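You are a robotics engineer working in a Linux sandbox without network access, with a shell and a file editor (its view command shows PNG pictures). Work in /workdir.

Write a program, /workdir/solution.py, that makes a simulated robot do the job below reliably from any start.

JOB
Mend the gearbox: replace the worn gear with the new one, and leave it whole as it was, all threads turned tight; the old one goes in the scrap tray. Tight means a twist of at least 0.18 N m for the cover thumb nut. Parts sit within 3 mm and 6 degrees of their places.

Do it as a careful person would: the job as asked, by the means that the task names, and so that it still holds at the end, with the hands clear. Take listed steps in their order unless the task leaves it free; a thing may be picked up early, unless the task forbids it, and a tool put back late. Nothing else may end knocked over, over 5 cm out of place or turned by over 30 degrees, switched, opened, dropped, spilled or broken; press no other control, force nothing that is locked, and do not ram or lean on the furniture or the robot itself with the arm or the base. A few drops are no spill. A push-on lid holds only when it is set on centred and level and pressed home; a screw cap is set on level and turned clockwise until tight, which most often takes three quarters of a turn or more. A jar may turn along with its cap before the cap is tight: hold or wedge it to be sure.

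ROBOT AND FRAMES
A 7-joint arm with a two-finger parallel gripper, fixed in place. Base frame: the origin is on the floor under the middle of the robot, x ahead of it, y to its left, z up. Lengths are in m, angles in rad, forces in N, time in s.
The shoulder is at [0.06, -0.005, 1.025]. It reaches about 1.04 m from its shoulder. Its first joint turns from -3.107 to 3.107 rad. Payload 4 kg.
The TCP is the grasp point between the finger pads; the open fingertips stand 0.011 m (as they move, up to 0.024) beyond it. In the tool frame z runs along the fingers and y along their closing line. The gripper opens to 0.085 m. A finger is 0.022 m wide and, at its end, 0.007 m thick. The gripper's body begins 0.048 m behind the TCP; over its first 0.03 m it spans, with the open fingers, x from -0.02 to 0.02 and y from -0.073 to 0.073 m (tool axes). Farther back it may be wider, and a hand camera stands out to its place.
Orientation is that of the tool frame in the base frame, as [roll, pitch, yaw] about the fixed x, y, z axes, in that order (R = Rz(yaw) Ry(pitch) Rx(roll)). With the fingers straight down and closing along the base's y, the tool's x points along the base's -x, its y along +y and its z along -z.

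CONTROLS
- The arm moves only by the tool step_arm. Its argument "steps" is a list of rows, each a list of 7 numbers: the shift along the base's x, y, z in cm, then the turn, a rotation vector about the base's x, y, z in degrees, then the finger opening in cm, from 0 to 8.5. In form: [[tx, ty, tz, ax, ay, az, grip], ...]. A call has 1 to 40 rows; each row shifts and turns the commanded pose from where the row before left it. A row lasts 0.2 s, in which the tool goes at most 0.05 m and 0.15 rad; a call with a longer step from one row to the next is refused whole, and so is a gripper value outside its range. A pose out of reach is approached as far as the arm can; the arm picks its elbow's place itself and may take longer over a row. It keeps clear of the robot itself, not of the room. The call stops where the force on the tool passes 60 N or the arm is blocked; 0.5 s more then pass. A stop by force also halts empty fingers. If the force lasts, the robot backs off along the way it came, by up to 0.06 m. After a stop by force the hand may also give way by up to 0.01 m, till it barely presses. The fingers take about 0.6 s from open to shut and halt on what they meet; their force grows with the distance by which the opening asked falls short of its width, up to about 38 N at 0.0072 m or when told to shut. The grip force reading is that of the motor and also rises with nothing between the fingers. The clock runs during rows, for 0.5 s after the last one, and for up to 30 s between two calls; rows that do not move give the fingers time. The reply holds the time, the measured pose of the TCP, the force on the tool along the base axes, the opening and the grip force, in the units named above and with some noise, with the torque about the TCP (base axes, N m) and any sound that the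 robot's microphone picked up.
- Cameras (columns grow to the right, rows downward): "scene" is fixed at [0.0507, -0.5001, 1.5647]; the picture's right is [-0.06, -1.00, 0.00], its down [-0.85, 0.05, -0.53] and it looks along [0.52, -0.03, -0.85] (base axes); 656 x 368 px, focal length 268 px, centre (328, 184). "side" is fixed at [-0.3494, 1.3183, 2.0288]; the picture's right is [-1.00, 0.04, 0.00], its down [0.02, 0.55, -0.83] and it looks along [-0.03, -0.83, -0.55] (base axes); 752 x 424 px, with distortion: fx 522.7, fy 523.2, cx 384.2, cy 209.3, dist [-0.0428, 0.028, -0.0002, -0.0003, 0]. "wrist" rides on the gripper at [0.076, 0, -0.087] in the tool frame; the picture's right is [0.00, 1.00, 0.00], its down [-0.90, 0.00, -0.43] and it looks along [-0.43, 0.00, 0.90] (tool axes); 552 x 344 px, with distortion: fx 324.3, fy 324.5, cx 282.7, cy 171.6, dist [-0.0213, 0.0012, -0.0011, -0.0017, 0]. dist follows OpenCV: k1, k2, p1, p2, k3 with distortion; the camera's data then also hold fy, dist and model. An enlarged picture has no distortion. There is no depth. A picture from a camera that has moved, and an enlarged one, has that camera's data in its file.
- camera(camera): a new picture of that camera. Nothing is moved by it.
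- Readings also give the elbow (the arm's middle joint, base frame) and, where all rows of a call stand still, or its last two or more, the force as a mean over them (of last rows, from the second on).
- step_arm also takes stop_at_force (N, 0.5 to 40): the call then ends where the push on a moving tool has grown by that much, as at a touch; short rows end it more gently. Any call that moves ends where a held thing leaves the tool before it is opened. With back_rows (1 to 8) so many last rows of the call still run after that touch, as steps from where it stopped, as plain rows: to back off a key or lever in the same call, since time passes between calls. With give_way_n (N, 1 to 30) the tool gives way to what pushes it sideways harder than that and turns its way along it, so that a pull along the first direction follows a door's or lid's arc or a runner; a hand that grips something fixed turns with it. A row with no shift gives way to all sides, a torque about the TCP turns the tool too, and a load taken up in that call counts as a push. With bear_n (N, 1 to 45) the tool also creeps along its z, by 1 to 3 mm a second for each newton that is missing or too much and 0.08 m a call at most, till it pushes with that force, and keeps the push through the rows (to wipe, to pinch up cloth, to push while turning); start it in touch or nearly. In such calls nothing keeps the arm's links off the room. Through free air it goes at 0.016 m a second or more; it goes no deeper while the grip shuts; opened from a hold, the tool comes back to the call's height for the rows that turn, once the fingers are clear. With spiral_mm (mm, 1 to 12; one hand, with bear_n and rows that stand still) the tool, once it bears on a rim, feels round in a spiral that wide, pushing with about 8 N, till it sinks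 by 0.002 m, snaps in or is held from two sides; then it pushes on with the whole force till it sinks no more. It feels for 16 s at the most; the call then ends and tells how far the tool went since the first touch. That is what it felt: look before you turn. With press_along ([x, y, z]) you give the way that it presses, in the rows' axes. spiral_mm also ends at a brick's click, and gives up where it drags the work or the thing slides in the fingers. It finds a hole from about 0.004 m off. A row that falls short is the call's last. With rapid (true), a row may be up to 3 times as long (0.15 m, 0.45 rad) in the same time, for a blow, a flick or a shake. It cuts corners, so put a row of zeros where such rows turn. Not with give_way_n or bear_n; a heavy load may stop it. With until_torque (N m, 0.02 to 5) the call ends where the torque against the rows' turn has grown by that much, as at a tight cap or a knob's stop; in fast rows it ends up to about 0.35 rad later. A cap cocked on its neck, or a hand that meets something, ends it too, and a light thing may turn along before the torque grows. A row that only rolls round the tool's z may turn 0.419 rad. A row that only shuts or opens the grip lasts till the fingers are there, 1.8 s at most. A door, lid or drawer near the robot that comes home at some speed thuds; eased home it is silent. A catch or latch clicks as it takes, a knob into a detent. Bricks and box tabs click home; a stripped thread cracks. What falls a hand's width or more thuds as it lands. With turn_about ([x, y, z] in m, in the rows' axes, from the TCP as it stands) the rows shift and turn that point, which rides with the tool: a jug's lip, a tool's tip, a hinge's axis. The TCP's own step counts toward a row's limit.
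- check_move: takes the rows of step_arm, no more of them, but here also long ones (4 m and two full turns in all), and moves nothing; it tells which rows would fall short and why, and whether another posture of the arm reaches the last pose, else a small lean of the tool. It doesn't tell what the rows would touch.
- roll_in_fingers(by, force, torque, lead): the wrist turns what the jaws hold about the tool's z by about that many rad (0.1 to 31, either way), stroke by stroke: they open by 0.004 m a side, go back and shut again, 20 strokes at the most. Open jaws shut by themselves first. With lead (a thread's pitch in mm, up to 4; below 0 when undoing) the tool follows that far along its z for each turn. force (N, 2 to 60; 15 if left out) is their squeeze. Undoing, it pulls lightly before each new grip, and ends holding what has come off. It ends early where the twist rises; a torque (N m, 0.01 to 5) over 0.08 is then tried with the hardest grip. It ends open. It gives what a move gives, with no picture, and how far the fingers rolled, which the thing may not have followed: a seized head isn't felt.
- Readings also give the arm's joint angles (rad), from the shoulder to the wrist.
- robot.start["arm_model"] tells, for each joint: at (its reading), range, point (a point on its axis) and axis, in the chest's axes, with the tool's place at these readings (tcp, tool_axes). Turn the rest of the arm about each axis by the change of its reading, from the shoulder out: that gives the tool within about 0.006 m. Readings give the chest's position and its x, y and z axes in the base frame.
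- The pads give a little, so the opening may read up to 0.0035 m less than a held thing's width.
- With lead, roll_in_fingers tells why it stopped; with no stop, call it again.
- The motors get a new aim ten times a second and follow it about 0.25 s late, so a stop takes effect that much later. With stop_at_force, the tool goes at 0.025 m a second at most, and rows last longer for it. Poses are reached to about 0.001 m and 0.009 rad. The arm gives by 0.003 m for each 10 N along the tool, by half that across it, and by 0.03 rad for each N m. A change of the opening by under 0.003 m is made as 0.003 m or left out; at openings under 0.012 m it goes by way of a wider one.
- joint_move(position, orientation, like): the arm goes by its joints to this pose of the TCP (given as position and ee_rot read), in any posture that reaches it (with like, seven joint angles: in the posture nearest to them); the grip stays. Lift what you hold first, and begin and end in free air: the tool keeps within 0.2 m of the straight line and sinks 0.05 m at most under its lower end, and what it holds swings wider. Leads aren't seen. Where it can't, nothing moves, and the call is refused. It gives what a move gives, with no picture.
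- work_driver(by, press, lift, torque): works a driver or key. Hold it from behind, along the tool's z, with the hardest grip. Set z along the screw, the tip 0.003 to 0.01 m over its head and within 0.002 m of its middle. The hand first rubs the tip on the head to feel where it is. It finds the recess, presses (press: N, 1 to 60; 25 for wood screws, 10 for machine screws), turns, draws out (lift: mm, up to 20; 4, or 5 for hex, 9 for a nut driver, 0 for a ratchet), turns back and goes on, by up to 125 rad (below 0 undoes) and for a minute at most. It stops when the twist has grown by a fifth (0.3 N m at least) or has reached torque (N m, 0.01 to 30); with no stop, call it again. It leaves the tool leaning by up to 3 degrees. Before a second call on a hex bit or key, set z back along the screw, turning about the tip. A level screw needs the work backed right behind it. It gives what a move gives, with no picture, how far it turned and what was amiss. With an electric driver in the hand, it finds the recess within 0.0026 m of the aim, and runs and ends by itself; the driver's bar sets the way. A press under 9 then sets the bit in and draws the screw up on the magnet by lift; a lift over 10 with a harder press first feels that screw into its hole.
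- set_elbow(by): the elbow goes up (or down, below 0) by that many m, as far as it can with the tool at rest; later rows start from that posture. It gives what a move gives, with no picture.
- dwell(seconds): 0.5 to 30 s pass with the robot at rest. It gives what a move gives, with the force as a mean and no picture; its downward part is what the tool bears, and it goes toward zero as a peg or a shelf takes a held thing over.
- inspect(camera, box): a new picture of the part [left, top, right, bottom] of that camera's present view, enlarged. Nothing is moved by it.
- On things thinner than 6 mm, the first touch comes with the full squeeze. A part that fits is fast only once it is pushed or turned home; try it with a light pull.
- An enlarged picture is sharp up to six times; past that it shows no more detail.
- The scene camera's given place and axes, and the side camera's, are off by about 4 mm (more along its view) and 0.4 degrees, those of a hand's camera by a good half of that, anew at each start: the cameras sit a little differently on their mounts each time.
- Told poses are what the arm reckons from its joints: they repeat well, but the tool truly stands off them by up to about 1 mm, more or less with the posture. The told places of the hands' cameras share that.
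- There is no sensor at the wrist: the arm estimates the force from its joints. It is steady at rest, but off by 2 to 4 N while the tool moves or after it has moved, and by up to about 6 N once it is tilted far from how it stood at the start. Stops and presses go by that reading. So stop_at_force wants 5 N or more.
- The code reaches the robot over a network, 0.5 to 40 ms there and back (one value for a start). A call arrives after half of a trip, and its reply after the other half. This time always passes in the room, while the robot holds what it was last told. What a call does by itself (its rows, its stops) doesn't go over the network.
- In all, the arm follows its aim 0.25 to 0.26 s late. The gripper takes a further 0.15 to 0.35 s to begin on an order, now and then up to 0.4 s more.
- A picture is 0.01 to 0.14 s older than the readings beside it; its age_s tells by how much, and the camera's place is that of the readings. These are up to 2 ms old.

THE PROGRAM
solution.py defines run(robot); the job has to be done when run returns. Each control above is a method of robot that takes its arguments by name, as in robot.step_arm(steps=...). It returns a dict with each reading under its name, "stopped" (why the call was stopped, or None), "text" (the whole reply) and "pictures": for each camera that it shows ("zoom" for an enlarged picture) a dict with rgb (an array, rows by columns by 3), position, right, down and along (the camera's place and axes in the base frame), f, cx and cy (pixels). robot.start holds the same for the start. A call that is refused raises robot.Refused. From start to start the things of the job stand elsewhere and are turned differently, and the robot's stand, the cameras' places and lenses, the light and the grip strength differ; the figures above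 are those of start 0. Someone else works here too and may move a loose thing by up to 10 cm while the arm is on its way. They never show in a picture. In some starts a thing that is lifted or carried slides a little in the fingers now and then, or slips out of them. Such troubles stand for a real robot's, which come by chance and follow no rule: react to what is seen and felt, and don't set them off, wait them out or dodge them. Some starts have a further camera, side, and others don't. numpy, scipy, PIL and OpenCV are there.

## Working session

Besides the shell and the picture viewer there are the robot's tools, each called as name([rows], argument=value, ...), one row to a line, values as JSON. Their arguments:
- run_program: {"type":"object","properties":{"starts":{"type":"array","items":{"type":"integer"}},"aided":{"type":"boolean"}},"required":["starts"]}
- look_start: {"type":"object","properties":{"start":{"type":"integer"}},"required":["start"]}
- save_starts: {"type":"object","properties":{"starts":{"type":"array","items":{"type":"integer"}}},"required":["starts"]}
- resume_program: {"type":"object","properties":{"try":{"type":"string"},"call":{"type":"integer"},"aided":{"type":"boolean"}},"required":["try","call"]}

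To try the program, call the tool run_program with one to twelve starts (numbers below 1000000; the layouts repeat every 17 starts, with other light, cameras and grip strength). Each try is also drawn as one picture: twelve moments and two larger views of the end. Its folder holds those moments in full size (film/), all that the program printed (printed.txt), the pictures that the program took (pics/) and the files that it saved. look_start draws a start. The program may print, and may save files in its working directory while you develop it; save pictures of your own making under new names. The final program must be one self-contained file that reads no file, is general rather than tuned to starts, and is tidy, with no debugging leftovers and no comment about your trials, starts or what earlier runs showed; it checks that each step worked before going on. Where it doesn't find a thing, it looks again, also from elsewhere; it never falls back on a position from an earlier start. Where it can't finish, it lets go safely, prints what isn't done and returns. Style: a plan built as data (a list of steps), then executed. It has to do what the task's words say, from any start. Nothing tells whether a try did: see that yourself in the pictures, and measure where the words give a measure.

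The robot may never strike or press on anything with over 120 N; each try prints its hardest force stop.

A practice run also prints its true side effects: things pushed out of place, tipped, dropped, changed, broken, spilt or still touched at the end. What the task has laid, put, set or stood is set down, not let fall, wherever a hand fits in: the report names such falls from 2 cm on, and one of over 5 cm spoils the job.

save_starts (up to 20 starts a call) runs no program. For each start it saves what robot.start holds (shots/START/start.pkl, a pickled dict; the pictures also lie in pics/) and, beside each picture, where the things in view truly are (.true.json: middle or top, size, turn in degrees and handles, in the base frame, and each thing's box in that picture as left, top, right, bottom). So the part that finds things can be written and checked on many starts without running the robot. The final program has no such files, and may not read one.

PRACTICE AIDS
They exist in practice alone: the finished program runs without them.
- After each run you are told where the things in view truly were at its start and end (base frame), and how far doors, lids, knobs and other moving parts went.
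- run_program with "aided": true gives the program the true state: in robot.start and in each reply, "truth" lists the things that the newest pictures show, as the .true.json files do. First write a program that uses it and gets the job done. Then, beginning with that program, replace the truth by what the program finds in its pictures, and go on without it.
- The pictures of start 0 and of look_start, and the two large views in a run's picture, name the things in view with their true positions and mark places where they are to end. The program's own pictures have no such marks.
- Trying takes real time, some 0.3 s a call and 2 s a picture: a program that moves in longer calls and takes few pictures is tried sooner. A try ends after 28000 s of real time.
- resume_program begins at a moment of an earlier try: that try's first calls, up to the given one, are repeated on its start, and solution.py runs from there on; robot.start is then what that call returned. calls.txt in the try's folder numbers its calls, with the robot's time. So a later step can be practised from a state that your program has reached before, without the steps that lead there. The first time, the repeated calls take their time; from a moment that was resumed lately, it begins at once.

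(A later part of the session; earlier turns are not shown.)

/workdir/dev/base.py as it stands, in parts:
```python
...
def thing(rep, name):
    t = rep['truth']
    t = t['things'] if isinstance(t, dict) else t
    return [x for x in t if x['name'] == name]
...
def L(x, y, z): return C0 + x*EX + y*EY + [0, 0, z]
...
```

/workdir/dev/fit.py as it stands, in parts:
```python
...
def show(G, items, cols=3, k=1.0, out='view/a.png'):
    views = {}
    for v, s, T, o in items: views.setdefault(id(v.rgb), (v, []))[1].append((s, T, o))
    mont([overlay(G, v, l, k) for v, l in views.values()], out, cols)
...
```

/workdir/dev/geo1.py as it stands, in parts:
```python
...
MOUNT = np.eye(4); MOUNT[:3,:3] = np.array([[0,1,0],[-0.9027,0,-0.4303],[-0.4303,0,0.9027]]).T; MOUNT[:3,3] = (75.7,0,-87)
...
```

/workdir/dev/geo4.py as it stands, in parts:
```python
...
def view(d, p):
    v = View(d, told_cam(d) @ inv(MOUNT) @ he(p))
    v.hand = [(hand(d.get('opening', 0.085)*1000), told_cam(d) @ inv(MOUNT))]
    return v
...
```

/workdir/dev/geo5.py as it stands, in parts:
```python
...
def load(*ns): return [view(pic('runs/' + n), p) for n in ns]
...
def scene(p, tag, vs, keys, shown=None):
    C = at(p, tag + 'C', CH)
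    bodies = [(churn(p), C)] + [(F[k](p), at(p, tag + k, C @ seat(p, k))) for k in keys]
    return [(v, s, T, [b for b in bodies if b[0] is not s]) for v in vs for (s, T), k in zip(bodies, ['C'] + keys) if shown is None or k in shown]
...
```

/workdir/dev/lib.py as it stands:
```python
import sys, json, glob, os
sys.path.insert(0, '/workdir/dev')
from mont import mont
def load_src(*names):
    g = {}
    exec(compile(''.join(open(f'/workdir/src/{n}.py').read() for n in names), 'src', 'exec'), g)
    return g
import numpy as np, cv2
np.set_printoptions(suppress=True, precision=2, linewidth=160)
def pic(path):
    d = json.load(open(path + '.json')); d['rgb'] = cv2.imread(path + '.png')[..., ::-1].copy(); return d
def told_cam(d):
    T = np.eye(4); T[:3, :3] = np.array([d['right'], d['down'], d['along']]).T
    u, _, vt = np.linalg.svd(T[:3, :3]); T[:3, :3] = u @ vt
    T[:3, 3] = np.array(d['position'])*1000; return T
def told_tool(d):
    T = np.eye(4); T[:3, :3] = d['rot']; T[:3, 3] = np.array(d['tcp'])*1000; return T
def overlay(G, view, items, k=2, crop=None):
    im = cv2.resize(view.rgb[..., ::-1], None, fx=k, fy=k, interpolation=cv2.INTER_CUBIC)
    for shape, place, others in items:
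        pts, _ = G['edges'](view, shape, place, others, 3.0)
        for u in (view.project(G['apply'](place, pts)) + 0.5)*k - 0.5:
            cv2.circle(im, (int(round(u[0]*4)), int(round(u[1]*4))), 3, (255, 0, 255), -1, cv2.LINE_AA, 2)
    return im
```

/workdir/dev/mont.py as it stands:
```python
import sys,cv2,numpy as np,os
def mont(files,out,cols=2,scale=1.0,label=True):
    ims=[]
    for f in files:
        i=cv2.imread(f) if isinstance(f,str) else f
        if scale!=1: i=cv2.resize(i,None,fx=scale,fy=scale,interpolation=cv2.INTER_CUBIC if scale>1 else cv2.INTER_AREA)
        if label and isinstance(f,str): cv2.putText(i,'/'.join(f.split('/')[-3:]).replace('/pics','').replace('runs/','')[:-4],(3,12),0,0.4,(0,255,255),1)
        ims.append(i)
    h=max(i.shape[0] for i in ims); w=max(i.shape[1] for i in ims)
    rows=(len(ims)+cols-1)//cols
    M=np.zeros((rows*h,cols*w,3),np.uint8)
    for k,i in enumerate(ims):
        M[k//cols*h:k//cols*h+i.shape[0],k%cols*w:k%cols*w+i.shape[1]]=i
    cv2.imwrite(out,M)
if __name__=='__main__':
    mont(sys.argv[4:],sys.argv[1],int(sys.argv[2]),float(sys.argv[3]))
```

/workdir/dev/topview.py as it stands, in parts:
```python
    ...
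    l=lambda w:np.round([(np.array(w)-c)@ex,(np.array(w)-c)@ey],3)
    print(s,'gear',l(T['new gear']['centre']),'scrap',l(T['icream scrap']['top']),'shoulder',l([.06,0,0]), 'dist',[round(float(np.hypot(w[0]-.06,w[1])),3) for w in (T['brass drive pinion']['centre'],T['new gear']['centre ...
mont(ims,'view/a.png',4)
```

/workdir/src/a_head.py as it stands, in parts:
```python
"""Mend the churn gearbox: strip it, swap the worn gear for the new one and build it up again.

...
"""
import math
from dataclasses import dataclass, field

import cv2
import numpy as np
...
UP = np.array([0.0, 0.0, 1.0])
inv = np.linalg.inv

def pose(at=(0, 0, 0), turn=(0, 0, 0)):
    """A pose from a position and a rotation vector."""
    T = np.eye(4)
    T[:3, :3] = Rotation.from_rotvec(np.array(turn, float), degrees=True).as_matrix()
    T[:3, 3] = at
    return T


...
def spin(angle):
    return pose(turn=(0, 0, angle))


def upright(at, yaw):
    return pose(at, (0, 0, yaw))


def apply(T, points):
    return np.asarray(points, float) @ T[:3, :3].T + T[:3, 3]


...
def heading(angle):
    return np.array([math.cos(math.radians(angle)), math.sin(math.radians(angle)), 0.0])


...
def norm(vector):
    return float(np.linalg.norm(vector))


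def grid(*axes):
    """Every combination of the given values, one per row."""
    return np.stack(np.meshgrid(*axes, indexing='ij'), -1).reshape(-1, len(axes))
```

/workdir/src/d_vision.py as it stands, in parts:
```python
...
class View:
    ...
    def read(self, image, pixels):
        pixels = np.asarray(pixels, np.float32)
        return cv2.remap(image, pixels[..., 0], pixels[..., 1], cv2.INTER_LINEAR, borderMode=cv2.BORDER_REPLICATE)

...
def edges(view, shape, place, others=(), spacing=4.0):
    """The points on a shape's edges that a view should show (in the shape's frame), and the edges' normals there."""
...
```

View /workdir/view/a.png

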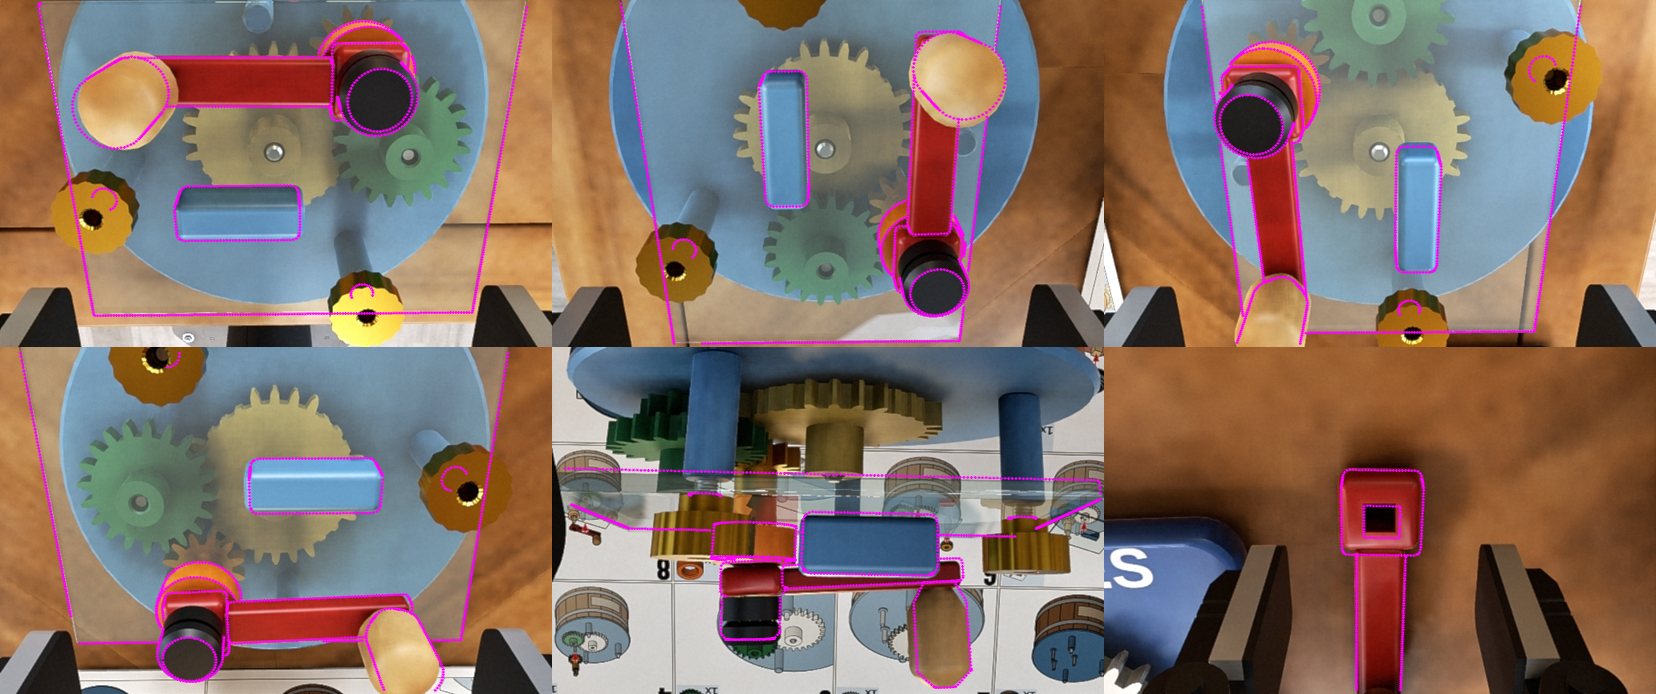

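```bash
cd /workdir; python - <<'EOF'
s = open('src/a_head.py').read()
s = s.replace('''import math
from dataclasses import dataclass, field
''', '''import math
from dataclasses import dataclass, replace
from functools import cached_property, lru_cache
''')
s = s.replace('''def pose(at=(0, 0, 0), turn=(0, 0, 0)):
    """A pose from a position and a rotation vector."""
    T = np.eye(4)
    T[:3, :3] = Rotation.from_rotvec(np.array(turn, float), degrees=True).as_matrix()
    T[:3, 3] = at
    return T
''', '''def pose(at=(0, 0, 0), turn=(0, 0, 0)):
    """A pose from a position and a rotation vector."""
    T = np.eye(4)
    T[:3, :3] = cv2.Rodrigues(np.radians(np.array(turn, float)))[0]
    T[:3, 3] = at
    return T
''')
open('src/a_head.py', 'w').write(s)
EOF
cat > src/b_solids.py <<'EOF'
# ---------------------------------------------------------------- shapes (lists of solids)

class Solid:
    """A convex piece of a thing. Its outline and its rims (closed lines) show as edges."""

    def __init__(self, corners, rims=(), outline=True, clear=False):
        hull = ConvexHull(corners)
        self.corners = hull.points[hull.vertices]
        self.planes = np.unique(hull.equations.round(4), axis=0)
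        self.middle = self.corners.mean(0)
        self.radius = np.linalg.norm(self.corners - self.middle, axis=1).max()
        self.rims = [np.asarray(rim, float) for rim in rims]
        self.outline, self.clear = outline, clear

    @cached_property
    def skin(self):
        """Points spread over the surface."""
        step = 2.5 if self.radius < 60 else 5.0
        points = grid(*(np.linspace(low, high, math.ceil((high - low) / step) + 1)
                        for low, high in zip(self.corners.min(0), self.corners.max(0))))
        heights = points @ self.planes[:, :3].T + self.planes[:, 3]
        height, face = heights.max(1), self.planes[heights.argmax(1), :3]
        return (points - height[:, None] * face)[np.abs(height) <= step / 2]

    def hides(self, points, eye, margin):
        """Which points the solid, grown by the margin, hides from the eye."""
        rays = eye - points
        hidden = (np.linalg.norm(np.cross(rays, self.middle - points), axis=1)
                  < (self.radius + 2) * np.linalg.norm(rays, axis=1))
        outside = points[hidden] @ self.planes[:, :3].T + self.planes[:, 3] - margin
        closing = rays[hidden] @ self.planes[:, :3].T
        with np.errstate(divide='ignore', invalid='ignore'):
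            crossing = -outside / closing
        enter = np.where(closing < 0, crossing, 0).max(1)
        leave = np.where(closing >= 0, crossing, 1).min(1)
        hidden[hidden] = np.maximum(enter, 0) < np.minimum(leave, 1)
        return hidden


def ring(radius, z, at=(0, 0)):
    angle = np.linspace(0, 2 * np.pi, 96 if radius > 40 else 32, endpoint=False)
    return np.c_[at[0] + radius * np.cos(angle), at[1] + radius * np.sin(angle), np.full_like(angle, z)]


def square(half, z):
    return [(-half, -half, z), (half, -half, z), (half, half, z), (-half, half, z)]


def lathe(profile, rims=(), at=(0, 0), **options):
    """A round solid from (radius, height) pairs."""
    return Solid(np.vstack([ring(r, z, at) for r, z in profile]), [ring(r, z, at) for r, z in rims], **options)


def rod(radius, foot, top, at):
    return lathe([(radius, foot), (radius, top - 1), (radius - 1, top)], at=at)


def block(low, high, rounding=0.0, rims=(), **options):
    """A box with rounded edges."""
    corners = grid(*zip(np.add(low, rounding), np.subtract(high, rounding)))
    if rounding:
        ball = grid(*[(-1.0, 0.0, 1.0)] * 3)
        ball = ball[ball.any(1)]
        corners = (corners[:, None] + rounding * ball / np.linalg.norm(ball, axis=1, keepdims=True)).reshape(-1, 3)
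    return Solid(corners, rims, **options)


def wheel(teeth, foot, top, phase=0.0):
    """A toothed wheel of module 2.5."""
    flank = [(2.25, 0.09), (0.05, 0.21), (-3.15, 0.25)]
    tooth = [(r, -share) for r, share in flank[::-1]] + flank
    rim = np.array([(1.25 * teeth + r) * heading(phase + (k + share) * 360 / teeth)
                    for k in range(teeth) for r, share in tooth])
    return Solid(np.vstack([rim + foot * UP, rim + top * UP]), [rim + foot * UP, rim + top * UP], outline=False)


def corners_of(shape):
    return np.vstack([solid.corners for solid in shape])


EOF
cat > src/c_things.py <<'EOF'
# ---------------------------------------------------------------- the things of the job

@dataclass(frozen=True)
class Hold:
    """Where the fingers can take a part: across its z axis anywhere round, or else along its y axis."""
    centre: tuple
    width: float
    round: bool = True


@dataclass(eq=False)
class Thing:
    """A thing with its shape (z up, standing on z = 0) and what is known of its whereabouts."""
    name: str
    shape: list
    colour: tuple
    period: float = 0.0            # the turn about z after which it looks the same; 0 if it is round
    holds: tuple = ()              # the first is the usual one, the others help to stand it up
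    rests: tuple = ()              # the turns in which it may lie once it has fallen over
    seat: tuple = (0, 0, 0)        # its place in the churn's frame
    mouth: float = 0.0             # the height over its seat at which the close fit begins
    tip: float = 0.0               # the height over its seat at which it is clear of its pin
    slop: float = 0.0              # how far it can lean on its pin
    pose: np.ndarray = None
    seated: bool = False

    @cached_property
    def corners(self):
        return corners_of(self.shape)

    @cached_property
    def skin(self):
        return np.vstack([solid.skin for solid in self.shape])

    @cached_property
    def middle(self):
        return (self.corners.min(0) + self.corners.max(0)) / 2

    @cached_property
    def radius(self):
        return np.linalg.norm(self.corners - self.middle, axis=1).max()

    def resting(self, turn, spot):
        """Its pose when it is so turned and rests with its middle over the spot."""
        turned = apply(turn, self.corners)
        return pose(np.subtract(spot, [*apply(turn, self.middle)[:2], turned[:, 2].min()])) @ turn


GEAR_PIN, GREEN_PIN, PINION_PIN = (0, 0), (50.2, 0), (30, 34.85)
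STUDS = (-62.2, -11.9), (34, -54)
LID_HEIGHT, LID_RADIUS, COVER_HEIGHT = 111, 90, 153
TRAY_FLOOR = 4
ON_SIDE, ON_HEAD = (0, 90, 0), (0, 180, 0)


def make_things():
    """The things of the job by their short names."""
    churn = [lathe([(LID_RADIUS, LID_HEIGHT - 4), (LID_RADIUS, LID_HEIGHT - 0.3)]),
             lathe([(86, 0), (86, LID_HEIGHT - 4)], outline=False), rod(4.7, LID_HEIGHT, 148, (-5.5, 50.1))]
    for at in STUDS:
        churn += [rod(6.1, LID_HEIGHT, 148, at), rod(3, 148, 158.2, at)]
    for at in GEAR_PIN, GREEN_PIN, PINION_PIN:
        churn += [lathe([(6.1, LID_HEIGHT), (6.1, 114)], at=at), rod(2.9, 114, 139, at)]

    tray = [block((-62, -62, 0), (62, 62, TRAY_FLOOR), outline=False)]
    tray += [Solid(apply(spin(side), grid((62, 65), (-61, 61), (0, 16)))) for side in (0, 90, 180, 270)]

    gear = Thing('new gear', [wheel(28, 0, 8), lathe([(10.05, 8), (10.05, 24)], [(10.05, 24), (3.7, 24)])],
                 (235, 225, 205), 360 / 28, (Hold((0, 0, 17), 20), Hold((0, 0, 4), 73)),
                 (ON_SIDE, (0, 150, 0), ON_HEAD), (*GEAR_PIN, 114), 25, 25)
    nut = Thing('left thumb nut', [lathe([(7.6, 0), (7.6, 4.8)], [(7.6, 0), (3.8, 0)]),
                                   lathe([(13.35, 4.8), (13.35, 15.9)], [(13.35, 4.8), (13.35, 15.9), (3.9, 15.9)])],
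                (150, 100, 20), 0, (Hold((0, 0, 11), 26),), (ON_SIDE, ON_HEAD), (*STUDS[0], COVER_HEIGHT), 5, 5)
    holes = [ring(4.3, 5, STUDS[0]), ring(4.3, 5, STUDS[1]), ring(9.2, 5, PINION_PIN)]
    return {
        'churn': Thing('churn', churn, (105, 150, 185), 360),
        'spares tray': Thing('spares tray', tray, (40, 55, 110), 90),
        'scrap tray': Thing('scrap tray', tray, (40, 40, 40), 90),
        'new gear': gear,
        'worn gear': replace(gear, name='worn gear', colour=(200, 170, 85), seated=True),
        'green gear': Thing(
            'green gear',
            [wheel(12, 0, 9, 15), wheel(20, 9, 17, 13.2), lathe([(9.05, 17), (9.05, 31)], [(9.05, 31), (3.7, 31)])],
            (45, 115, 60), 18, (Hold((0, 0, 25.5), 18), Hold((0, 0, 13), 53)),
            (ON_SIDE, (0, 142, 0), ON_HEAD), (*GREEN_PIN, 114), 25, 25, seated=True),
        'pinion': Thing(
            'pinion',
            [lathe([(8, 0), (8, 9)]), wheel(12, 9, 17, 15), lathe([(8, 17), (8, 50.6), (7, 51.6)], [(8, 50.6)]),
             block((-3.95, -3.95, 51.6), (3.95, 3.95, 69.3), 0.6, [square(3.7, 69.3)])],
            (150, 90, 20), 90, (Hold((0, 0, 41), 16),), ((0, 102, 0),), (*PINION_PIN, 114), 25, 25, seated=True),
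        'cover': Thing(
            'cover',
            [block((-73.7, -63.7, 0), (79.4, 55.5, 5), rims=holes, clear=True),
             block((-34.2, -20.2, 5), (8.2, -6, 23.1), 2.7)],
            (105, 155, 200), 360, (Hold((-5, -13.1, 14.5), 14, False),), (), (0, 0, 148), 10, 36, seated=True),
        'left nut': replace(nut, seated=True),
        'front nut': replace(nut, name='front thumb nut', seat=(*STUDS[1], COVER_HEIGHT), seated=True),
        'collar': Thing(
            'collar', [lathe([(15.05, 0), (15.05, 11.9)], [(15.05, 0), (15.05, 11.9), (8.7, 11.9)])],
            (235, 130, 35), 0, (Hold((0, 0, 8), 30),), (ON_SIDE,), (*PINION_PIN, COVER_HEIGHT), 12.5, 30, seated=True),
        'crank': Thing(
            'crank',
            [block((-10.8, -10.8, 0), (10.8, 10.8, 11.2), 2, [square(4.5, 11.2)]),
             block((-76, -6.8, 1.6), (-10.8, 6.8, 9.5), 1.5),
             lathe([(5, 9.5), (11.1, 17.3), (11.1, 36.4), (5.6, 44.3)], at=(-65.8, 0))],
            (150, 30, 30), 360, (Hold((0, 0, 7.5), 22, False), Hold((-65.8, 0, 28), 22)),
            ((90, 0, 0), (-90, 0, 0)), (*PINION_PIN, 165.6), 18, 18, 6, seated=True),
        'cap': Thing(
            'cap', [lathe([(10.4, 0), (10.45, 14.3), (8.5, 16.4)], [(8.5, 16.4), (6.5, 0)])],
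            (35, 35, 40), 0, (Hold((0, 0, 9), 21),), (ON_SIDE, ON_HEAD), (*PINION_PIN, 176.5), 7, 24, seated=True),
    }


# ---------------------------------------------------------------- the hand, in the tool frame

def fingertip(opening):
    """How far the fingertips stand beyond the TCP."""
    return math.sqrt(57.15 ** 2 - (opening / 2 - 5.8) ** 2) - 33.1


@lru_cache(None)
def hand_boxes(opening):
    """The low and high corners of the pads, fingers and knuckles, then of the body, wrist and camera."""
    half, tip = opening / 2, fingertip(opening)
    finger = np.array([[(-11, half, tip - 38), (11, half + 7.5, tip)],
                       [(-9, half + 7, tip - 38), (9, half + 14, tip - 10)],
                       [(-19, half + 6, tip - 72), (19, half + 32, tip - 34)]])
    return np.vstack([finger, np.sort(finger * (1, -1, 1), axis=1),
                      [[(-20, -58 - 0.36 * half, -78), (20, 58 + 0.36 * half, -48)],
                       [(-47, -47, -350), (47, 47, -78)], [(0, -48, -140), (118, 48, -70)]]])


@lru_cache(None)
def fingers(opening):
    return [block(low, high) for low, high in hand_boxes(opening)[:6]]


def pad_faces(opening):
    """The grey sides of the finger pads, which the hand camera always has in view."""
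    face = np.array([(11.5, 1.57, -3.55), (11.5, 6.7, -3.55), (11.5, 6.7, -37.5), (11.5, 1.57, -37.5)])
    face += (0, opening / 2, fingertip(opening))
    return [Solid(np.vstack([side, side * (-1, 1, 1)]), [side], outline=False) for side in (face, face * (1, -1, 1))]


EOF
cat > dev/cols.py <<'EOF'
from lib import *
G = load_src('a_head', 'b_solids', 'c_things'); globals().update(G)
from geo1 import MOUNT
TH = make_things()
names = {'new gear':'new gear','worn':'worn gear','green':'green gear','pinion':'pinion','clear':'cover','nut':'left nut','collar':'collar','red churn':'crank','cap':'cap','spares':'spares tray','scrap':'scrap tray','ice cream':'churn'}
spots = {'new gear':[(22,0,8),(0,22,8),(-22,0,8),(0,-22,8)], 'worn gear':[(22,0,8),(0,22,8),(-22,0,8),(0,-22,8)], 'green gear':[(16,0,17),(0,16,17),(-16,0,17),(0,-16,17)], 'pinion':[(0,0,35),(11,0,17),(-11,0,17)], 'cover':[(-13,-13,23)], 'left nut':[(8,0,16),(-8,0,16),(0,8,16),(0,-8,16)], 'collar':[(12,0,12),(0,12,12),(0,-12,12)], 'crank':[(-35,0,9)], 'cap':[(0,0,16)], 'spares tray':[(50,0,4),(-50,0,4),(0,-50,4)], 'scrap tray':[(40,0,4),(-40,0,4),(0,-40,4)], 'churn':[(0,75,111),(-40,-45,111),(-75,20,111),(-45,10,111)]}
out = {}
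files = sorted(glob.glob('runs/019_*/far.png') + glob.glob('runs/019_*/near_135.png') + glob.glob('runs/014_start0/*_table.png') + glob.glob('runs/014_start0/bare_135.png'))
for f in files:
    d = pic(f[:-4]); cam = told_cam(d)
    def col(P):
        q = apply(inv(cam), P); u = np.array([d['cx'], d['cy']]) + d['f']*q[:, :2]/q[:, 2:]
        ok = (u > 2).all(1) & (u[:, 0] < 549) & (u[:, 1] < 340)
        return np.median([d['rgb'][int(v)-1:int(v)+2, int(w)-1:int(w)+2].mean((0,1)) for w, v in u[ok]], 0) if ok.any() else None
    for t in d['truth']:
        k = [v for n, v in names.items() if n in t['name']]
        if not k or 'centre' not in t or t['tilt'] > 5: continue
        th = TH[k[0]]; T = upright((t['centre'][0]*1000, t['centre'][1]*1000, t['foot_top_z'][0]*1000), t['yaw']) @ pose(-th.middle*(1,1,0))
        if k[0] in ('worn gear','green gear','pinion') and '019' in f: continue
        c = col(apply(T, spots[k[0]]))
        if c is not None: out.setdefault(k[0], []).append(c)
        if k[0] == 'churn':
            c = col(apply(T, [(150,0,0),(-150,0,0),(150,-100,0),(-150,-100,0),(150,50,0),(-150,50,0)]))
            if c is not None: out.setdefault('table', []).append(c)
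for k, v in out.items():
    v = np.array(v); L = np.log(v + 25); C = np.c_[L[:,0]-L[:,1], L[:,2]-L[:,1], L.mean(1)]
    print(k, len(v), np.median(v, 0).round(), 'min', C.min(0), 'max', C.max(0))
EOF
python dev/cols.py
```

```text
churn 13 [ 90. 111. 117.] min [-0.29 -0.1   4.65] max [-0.03  0.2   5.24]
table 14 [141.  95.  49.] min [ 0.24 -0.58  4.47] max [ 0.39 -0.26  4.97]
green gear 2 [ 84. 145. 135.] min [-0.72 -0.47  4.58] max [-0.27  0.17  5.23]
collar 13 [95. 51. 31.] min [-0.13 -0.85  3.83] max [ 0.79 -0.01  5.1 ]
crank 13 [112.  16.  10.] min [ 0.84 -0.28  3.96] max [ 1.25 -0.11  4.46]
left nut 26 [144.  93.  17.] min [ 0.05 -1.09  4.04] max [ 0.43 -0.14  5.17]
cover 13 [ 75. 113. 141.] min [-0.43 -0.01  4.72] max [-0.17  0.3   5.2 ]
scrap tray 12 [70. 80. 90.] min [-0.11 -0.04  4.08] max [0.01 0.11 4.96]
pinion 1 [153.  96.  23.] min [ 0.38 -0.93  4.62] max [ 0.38 -0.93  4.62]
worn gear 1 [179. 150.  74.] min [ 0.16 -0.57  5.03] max [ 0.16 -0.57  5.03]
new gear 12 [215. 209. 192.] min [-0.02 -0.1   5.28] max [ 0.06 -0.02  5.61]
cap 12 [19. 18. 18.] min [-0.05 -0.1   3.64] max [0.07 0.08 3.94]
spares tray 11 [ 88.  81. 121.] min [-0.17  0.02  4.2 ] max [0.06 0.42 5.27]
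```

```bash
cd /workdir; cat > src/d_vision.py <<'EOF'
# ---------------------------------------------------------------- fitting shapes to pictures

EDGE_CONTRAST = 0.04
DIRECTIONS = 8


def tone_of(rgb):
    return np.log(np.asarray(rgb, np.float32) + 25)


def hue_of(tone):
    """Red and blue against green, which shade and shine change but little."""
    return tone[..., ::2] - tone[..., 1:2]


def edge_strength(slope):
    return slope ** 2 / (slope ** 2 + EDGE_CONTRAST ** 2)


def camera_of(picture):
    T = pose(1000 * np.asarray(picture['position']))
    T[:3, :3] = Rotation.from_matrix(np.transpose([picture['right'], picture['down'], picture['along']])).as_matrix()
    return T


class View:
    """A picture without distortion, with its camera's pose and the (shape, pose) bodies of the hand in it."""

    def __init__(self, picture, camera, hand=()):
        self.camera, self.hand, self.f = camera, hand, float(picture['f'])
        self.centre = np.array([picture['cx'], picture['cy']], float) - 0.5
        self.size = np.array(picture['rgb'].shape[1::-1])
        self.tone = cv2.GaussianBlur(tone_of(picture['rgb']), (0, 0), 0.9)
        self.ridge_maps = {}

    def pixels(self, points):
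        """Where points of the camera's own frame show."""
        return self.centre + self.f * points[..., :2] / np.maximum(points[..., 2:], 1.0)

    def project(self, points):
        return self.pixels(apply(inv(self.camera), points))

    def rays(self, pixels):
        return np.c_[(pixels - self.centre) / self.f, np.ones(len(pixels))] @ self.camera[:3, :3].T

    def normals(self, points, directions):
        along = self.project(points + 0.1 * directions) - self.project(points)
        return along[:, ::-1] * (1, -1) / (np.linalg.norm(along, axis=1, keepdims=True) + 1e-9)

    def scale(self, point):
        """Pixels per mm at a point."""
        return self.f / max(norm(point - self.camera[:3, 3]), 50)

    def shows(self, pixels, border=3):
        return ((pixels >= border) & (pixels < self.size - 1 - border)).all(-1)

    def tones(self, pixels):
        pixels = np.asarray(pixels, np.float32)
        return cv2.remap(self.tone, pixels[..., 0], pixels[..., 1], cv2.INTER_LINEAR, borderMode=cv2.BORDER_REPLICATE)

    def hidden(self, points, bodies, margin=0.8):
        """Which points lie behind the hand or behind one of the (shape, pose) bodies."""
        hidden = np.zeros(len(points), bool)
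        for shape, place in [*self.hand, *bodies]:
            back = inv(place)
            local, eye = apply(back, points), apply(back, self.camera[:3, 3])
            for solid in shape:
                if not solid.clear:
                    hidden |= solid.hides(local, eye, margin)
        return hidden

    def ridges(self, tolerance):
        """For each direction of the normal, a map of how strong an edge lies within so many pixels."""
        if tolerance not in self.ridge_maps:
            dx, dy = (cv2.Sobel(self.tone, cv2.CV_32F, *order, scale=1 / 8) for order in ((1, 0), (0, 1)))
            xx, xy, yy = (dx * dx).sum(2), (dx * dy).sum(2), (dy * dy).sum(2)
            slope, angle = np.sqrt(xx + yy), 0.5 * np.arctan2(2 * xy, xx - yy)
            v, u = np.indices(slope.shape, np.float32)
            beside = [cv2.remap(slope, u + side * np.cos(angle), v + side * np.sin(angle), cv2.INTER_LINEAR)
                      for side in (-1, 1)]
            strength = edge_strength(slope) * (slope >= np.maximum(*beside))
            disc = cv2.getStructuringElement(cv2.MORPH_ELLIPSE, (2 * tolerance + 1,) * 2)
            maps = np.array([cv2.GaussianBlur(cv2.dilate(strength * np.cos(angle - k * np.pi / DIRECTIONS) ** 8, disc),
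                                              (0, 0), 0.6 * tolerance) for k in range(DIRECTIONS)])
            maps -= 0.4 * np.roll(maps, DIRECTIONS // 2, 0)
            maps[:, [0, -1]] = maps[:, :, [0, -1]] = 0
            self.ridge_maps[tolerance] = maps
        return self.ridge_maps[tolerance]


def trace(line, step):
    """Evenly spaced points along a closed line, with its direction at each."""
    sides = np.roll(line, -1, 0) - line
    lengths = np.linalg.norm(sides, axis=1)
    ends = np.cumsum(lengths)
    along = np.arange(step / 2, ends[-1], step)
    k = np.searchsorted(ends, along)
    directions = sides[k] / lengths[k, None]
    return line[k] + directions * (along - ends[k] + lengths[k])[:, None], directions


def edges(view, shape, place, others=(), spacing=4.0):
    """The points on a shape's edges that a view should show, with the edges' directions, in the shape's frame."""
    seen = inv(view.camera) @ place
    lines = [rim for solid in shape for rim in solid.rims]
    for solid in shape:
        if solid.outline:
            flat = view.pixels(apply(seen, solid.corners)).astype(np.float32)
            lines.append(solid.corners[cv2.convexHull(flat, returnPoints=False)[:, 0]])
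    step = spacing / view.scale(apply(place, shape[0].middle))
    points, directions = (np.vstack(column) for column in zip(*(trace(line, step) for line in lines)))
    keep, eye = view.shows(view.pixels(apply(seen, points))), inv(seen)[:3, 3]
    for solid in shape:
        if not solid.clear:
            keep[keep] = ~solid.hides(points[keep], eye, -0.1)
    keep[keep] = ~view.hidden(apply(place, points[keep]), others)
    return points[keep], directions[keep]


def support(view, points, directions, shifts, step):
    """How well the picture bears out edge points when they are moved by each of the shifts, which lie a step apart."""
    if len(points) < 8:
        return np.zeros(len(shifts))
    maps = view.ridges(max(1, round(0.45 * step * view.scale(points.mean(0)))))
    normals = view.normals(points, directions)
    layer = np.round(np.arctan2(normals[:, 1], normals[:, 0]) * DIRECTIONS / np.pi).astype(int) % DIRECTIONS
    moved = apply(inv(view.camera), points) + (shifts @ view.camera[:3, :3])[:, None]
    pixels = np.clip(view.pixels(moved) + 0.5, 0, view.size - 1).astype(int)
    return maps[layer, pixels[..., 1], pixels[..., 0]].mean(1)


def nearest_edges(view, pixels, normals, reach):
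    """For each pixel the distance along its normal to the likeliest edge, and that edge's strength (0 to 1)."""
    offsets = np.arange(-math.ceil(2 * reach) - 2, math.ceil(2 * reach) + 2.1, 0.5)
    line = pixels[:, None] + offsets[:, None] * normals[:, None]
    aside = 1.2 * (normals[:, ::-1] * (1, -1))[:, None]
    tones = sum(view.tones(line + side * aside) for side in (-1, 0, 1)) / 3
    slope = np.linalg.norm(tones[:, 2:] - tones[:, :-2], axis=2)
    before, here, after = slope[:, :-2], slope[:, 1:-1], slope[:, 2:]
    offsets = offsets[2:-2] + 0.25 * np.clip((after - before) / (2 * here - before - after + 1e-9), -1, 1)
    strength = edge_strength(here) * ((here >= before) & (here > after))
    best = (strength * np.exp(-0.5 * (offsets / reach) ** 2)).argmax(1)
    rows = np.arange(len(pixels))
    return offsets[rows, best], strength[rows, best]


def refine(sightings, start, spread, reaches=(4, 3, 2, 1.5, 1.5, 1.5)):
    """Adjust the numbers x, from a start, until the shapes lie on the edges.

    sightings(x) lists (view, shape, pose, bodies in the way); spread tells how far from zero each number
    is expected. Gives x and the match: the share of the shapes' edges that the pictures bear out.
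    """
    x, spread = np.array(start, float), np.array(spread, float)
    match, samples = 0.0, []

    def pixels(x):
        return [view.project(apply(place, points)) for (view, _, place, _), (points, _) in zip(sightings(x), samples)]

    for turn, reach in enumerate(reaches):
        if turn % 3 == 0:
            samples = [edges(*sighting) for sighting in sightings(x)]
        if sum(len(points) for points, _ in samples) < 12:
            return x, 0.0
        now, found = pixels(x), []
        for (view, _, place, _), (points, directions), seen in zip(sightings(x), samples, now):
            if len(points):
                normals = view.normals(apply(place, points), directions @ place[:3, :3].T)
                found.append((normals, *nearest_edges(view, seen, normals, reach)))
        normals, gap, strength = (np.concatenate(column) for column in zip(*found))
        slopes = np.stack([((np.vstack(pixels(x + 0.01 * unit)) - np.vstack(now)) * normals).sum(1) / 0.01
                           for unit in np.eye(len(x))], 1)
        change = np.zeros(len(x))
        for _ in range(4):
            weight = 0.2 * strength / (1 + ((gap - slopes @ change) / (0.6 * reach)) ** 2) ** 2
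            change = np.linalg.solve(slopes.T @ (slopes * weight[:, None]) + np.diag(spread ** -2),
                                     slopes.T @ (weight * gap) - x / spread ** 2)
        x = x + change
        match = float(np.mean(strength * np.exp(-0.5 * ((gap - slopes @ change) / 1.2) ** 2)))
    return x, match


def fit(views, shape, guess, frame, scope, spread, others=(), step=1.0):
    """The pose near a guess in which a shape best fits the views, and the match.

    Scope (how far to search) and spread (how far off to expect) each hold three shifts and three turns
    along the axes of the frame.
    """
    def moved(x):
        return frame @ pose(x[:3], x[3:]) @ inv(frame) @ guess

    samples = [edges(view, shape, guess, others) for view in views]
    samples = [(points[::1 + len(points) // 150], along[::1 + len(points) // 150]) for points, along in samples]
    local = apply(inv(frame) @ guess, corners_of(shape))
    levers = [np.linalg.norm(np.delete(local, axis, 1), axis=1).max() for axis in range(3)]
    steps = [step] * 3 + [math.degrees(1.3 * step / lever) for lever in levers]
    axes = [size * np.arange(-round(far / size), round(far / size) + 1) for far, size in zip(scope, steps)]
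    shifts, turns = grid(*axes[:3]), grid(*axes[3:])
    places = [moved([0, 0, 0, *turn]) for turn in turns]
    scores = np.array([sum(support(view, apply(place, points), along @ place[:3, :3].T, shifts @ frame[:3, :3].T, step)
                           for view, (points, along) in zip(views, samples)) for place in places]).ravel()
    trials = np.c_[np.tile(shifts, (len(turns), 1)), np.repeat(turns, len(shifts), 0)]
    results, top = [], scores.max()
    while len(results) < 3 and (not results or scores.max() > 0.85 * abs(top)):
        start = trials[scores.argmax()]
        scores[(np.abs(trials - start) < 1.5 * np.array(steps)).all(1)] = -np.inf
        results.append(refine(lambda x: [(view, shape, moved(x), others) for view in views], start, spread))
    x, match = max(results, key=lambda result: result[1])
    return moved(x), match


def sweep(view, thing, turns, spots, step):
    """The likeliest poses of a thing that rests, in one of the turns, on one of the spots; best first."""
    spots = spots[view.shows(view.project(spots))]
    tiles = np.unique(np.floor(spots / 80), axis=0, return_inverse=True)[1].ravel()
    scores = np.zeros((len(turns), len(spots)))
    for tile in np.unique(tiles):
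        inside = tiles == tile
        middle = spots[inside].mean(0)
        for row, turn in zip(scores, turns):
            place = thing.resting(turn, middle)
            points, along = edges(view, thing.shape, place, spacing=max(3.0, 0.12 * thing.radius))
            row[inside] = support(view, apply(place, points), along @ place[:3, :3].T, spots[inside] - middle, step)
    best, found = scores.max(0, initial=0), []
    while len(found) < 6 and best.max(initial=0) > 0.2:
        k = best.argmax()
        found.append(thing.resting(turns[scores[:, k].argmax()], spots[k]))
        best[np.linalg.norm(spots - spots[k], axis=1) < 0.7 * thing.radius] = 0
    return found


def likeness(view, thing, place, others=()):
    """How near (0 to 1) the colour that shows at a pose comes to the thing's own."""
    points = apply(place, [0.6 * corner + 0.4 * solid.middle for solid in thing.shape if not solid.clear
                           for corner in solid.corners[::1 + len(solid.corners) // 24]])
    points = points[view.shows(view.project(points)) & ~view.hidden(points, others)]
    if not len(points):
        return 0.0
    tones, own = view.tones(view.project(points)[None])[0], tone_of(thing.colour)
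    off = np.hypot(np.linalg.norm(hue_of(tones) - hue_of(own), axis=1) / 0.3, (tones - own).mean(1) / 0.8)
    return float(np.exp(-0.5 * np.percentile(off, 35) ** 2))


def blue_discs(view):
    """Where the churn's blue lid may lie: for each large blue patch, the middle of a level disc of the lid's size."""
    hue = hue_of(view.tone)
    found = []
    for blueness in 0.3, 0.15, 0.0:
        mask = ((hue[..., 1] - hue[..., 0] > blueness) & (hue[..., 0] < blueness / -4)).astype(np.uint8)
        mask = cv2.morphologyEx(mask, cv2.MORPH_CLOSE, np.ones((5, 5), np.uint8))
        patches = cv2.findContours(mask, cv2.RETR_EXTERNAL, cv2.CHAIN_APPROX_SIMPLE)[0]
        for patch in sorted(patches, key=cv2.contourArea)[-4:]:
            rays = view.rays(patch[:, 0].astype(float))
            if cv2.contourArea(patch) > 300 and rays[:, 2].max() < -0.2:
                (x, y), radius = cv2.minEnclosingCircle((1000 * rays[:, :2] / -rays[:, 2:]).astype(np.float32))
                found.append(view.camera[:3, 3] + np.array([x, y, -1000]) * LID_RADIUS / radius)
    return found


EOF
cat > dev/lib.py <<'EOF'
import sys, json, glob, os, pickle, time
sys.path.insert(0, '/workdir/dev')
from mont import mont
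def load_src(*names):
    import types
    m = types.ModuleType('src'); sys.modules['src'] = m; g = m.__dict__
    for n in names: exec(compile(open(f'/workdir/src/{n}.py').read(), f'/workdir/src/{n}.py', 'exec'), g)
    return g
import numpy as np, cv2
np.set_printoptions(suppress=True, precision=2, linewidth=160)
def pic(path):
    d = json.load(open(path + '.json')); d['rgb'] = cv2.imread(path + '.png')[..., ::-1].copy(); return d
def told_cam(d):
    T = np.eye(4); T[:3, :3] = np.array([d['right'], d['down'], d['along']]).T
    u, _, vt = np.linalg.svd(T[:3, :3]); T[:3, :3] = u @ vt
    T[:3, 3] = np.array(d['position'])*1000; return T
def told_tool(d):
    T = np.eye(4); T[:3, :3] = d['rot']; T[:3, 3] = np.array(d['tcp'])*1000; return T
MOUNT = np.eye(4); MOUNT[:3,:3] = np.array([[0,1,0],[-0.9027,0,-0.4303],[-0.4303,0,0.9027]]).T; MOUNT[:3,3] = (75.7,0,-87)
def overlay(G, view, items, k=2, crop=None):
    rgb = np.clip(np.exp(view.tone) - 25, 0, 255).astype(np.uint8)
    im = cv2.resize(rgb[..., ::-1], None, fx=k, fy=k, interpolation=cv2.INTER_CUBIC)
    for shape, place, others in items:
        pts, _ = G['edges'](view, shape, place, others, 3.0)
        for u in (view.project(G['apply'](place, pts)) + 0.5)*k - 0.5:
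            cv2.circle(im, (int(round(u[0]*4)), int(round(u[1]*4))), 3, (255, 0, 255), -1, cv2.LINE_AA, 2)
    return im
EOF
cat > dev/t_scene.py <<'EOF'
from lib import *
G = load_src('a_head', 'b_solids', 'c_things', 'd_vision'); globals().update(G)
TH = make_things(); ims = []
lid = TH['churn'].shape[:1]
for s in range(17):
    st = pickle.load(open(f'shots/{s}/start.pkl', 'rb')); d = st['pictures']['scene']
    tr = json.load(open(glob.glob(f'shots/{s}/pics/*scene.true.json')[0]))['things']
    c = [t for t in tr if 'ice' in t['name']]
    v = View(d, camera_of(d)); res = []
    t0 = time.time()
    for m in blue_discs(v):
        T, match = fit([v], lid, pose(m - LID_HEIGHT*UP), pose(m), (12,12,12,0,0,0), (30,30,30,.01,.01,.01), step=4)
        res.append((match, T, m))
    res.sort(key=lambda r: -r[0])
    true = np.array([*c[0]['centre'][:2], .748])*1000 if c else 0
    print(s, 'dist' in d, d['f'], [(round(r[0], 2), (r[1][:3,3] - true).round().tolist()) for r in res[:4]], round(time.time() - t0, 1))
    im = overlay(G, v, [(lid, r[1], []) for r in res[:1]], 1); ims.append(im)
mont([cv2.resize(i, (492, 276), interpolation=cv2.INTER_AREA) for i in ims], 'view/a.png', 4)
EOF
python dev/t_scene.py
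```

```text
0 False 268.4 [(0.88, [1.0, -5.0, -2.0]), (0.87, [-0.0, -5.0, 1.0]), (0.67, [199.0, 265.0, -204.0]), (0.67, [199.0, 265.0, -204.0])] 0.4
1 False 242.5 [(0.89, [-3.0, -1.0, -4.0]), (0.88, [-3.0, -1.0, -4.0]), (0.88, [-3.0, -1.0, -4.0]), (0.57, [-388.0, -437.0, -108.0])] 0.6
2 False 259.1 [(0.96, [-4.0, 2.0, 8.0]), (0.95, [-4.0, 2.0, 8.0]), (0.56, [153.0, 257.0, -174.0]), (0.5, [165.0, 265.0, -197.0])] 0.3
3 False 197.3 [(0.94, [-1.0, 0.0, 4.0]), (0.93, [-1.0, 0.0, 4.0]), (0.93, [-1.0, 0.0, 4.0]), (0.61, [-117.0, 417.0, 413.0])] 0.7
4 False 240.7 [(0.95, [1.0, -8.0, 2.0]), (0.95, [1.0, -8.0, 2.0]), (0.95, [1.0, -8.0, 1.0]), (0.68, [-23.0, 229.0, 576.0])] 0.8
5 False 257.7 [(0.89, [-3.0, 2.0, 3.0]), (0.89, [-2.0, 2.0, 3.0]), (0.88, [-1.0, 2.0, 1.0]), (0.58, [170.0, 261.0, -135.0])] 0.6
6 False 197.3 [(0.89, [7.0, -4.0, 5.0]), (0.88, [8.0, -4.0, 4.0]), (0.87, [8.0, -3.0, 2.0]), (0.53, [225.0, -208.0, 42.0])] 0.3
7 False 236.7 [(0.87, [-9.0, 3.0, 11.0]), (0.86, [-8.0, 4.0, 10.0]), (0.62, [194.0, 273.0, -164.0]), (0.59, [-266.0, -173.0, -175.0])] 0.9
8 False 239.1 [(0.95, [-3.0, -2.0, 4.0]), (0.67, [-313.0, -275.0, 398.0]), (0.62, [155.0, 271.0, -185.0]), (0.61, [174.0, 271.0, -172.0])] 0.6
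9 False 249.0 [(0.91, [-3.0, -1.0, -0.0]), (0.89, [1.0, 1.0, -7.0]), (0.64, [-255.0, -161.0, -235.0]), (0.63, [214.0, 274.0, -177.0])] 0.8
10 False 236.2 [(0.88, [3.0, -3.0, 6.0]), (0.76, [218.0, 359.0, -225.0]), (0.73, [-1001.0, -545.0, -209.0]), (0.67, [-668.0, -377.0, 169.0])] 0.6
11 False 254.0 [(0.88, [1.0, -4.0, 1.0]), (0.87, [2.0, -4.0, -1.0]), (0.59, [186.0, 255.0, -164.0]), (0.59, [186.0, 255.0, -164.0])] 0.8
12 False 266.3 [(0.95, [-2.0, 6.0, -4.0]), (0.94, [-1.0, 6.0, -5.0]), (0.68, [198.0, 299.0, -195.0]), (0.65, [193.0, 294.0, -182.0])] 0.8
13 False 283.0 [(0.87, [-6.0, 2.0, 11.0]), (0.87, [-6.0, 2.0, 10.0]), (0.87, [-6.0, 2.0, 11.0]), (0.56, [201.0, 277.0, -110.0])] 0.6
14 False 197.3 [(0.84, [-3.0, -4.0, 3.0]), (0.84, [-3.0, -4.0, 2.0]), (0.54, [-35.0, -73.0, 479.0]), (0.48, [-263.0, 118.0, 426.0])] 0.9
15 False 246.6 [(0.91, [0.0, 1.0, 8.0]), (0.91, [0.0, 2.0, 8.0]), (0.9, [0.0, 1.0, 8.0]), (0.6, [224.0, 306.0, -147.0])] 0.8
16 False 208.8 [(0.94, [-4.0, 1.0, -5.0]), (0.92, [-3.0, 1.0, -8.0]), (0.65, [204.0, 259.0, -184.0]), (0.65, [193.0, 253.0, -172.0])] 0.8
```

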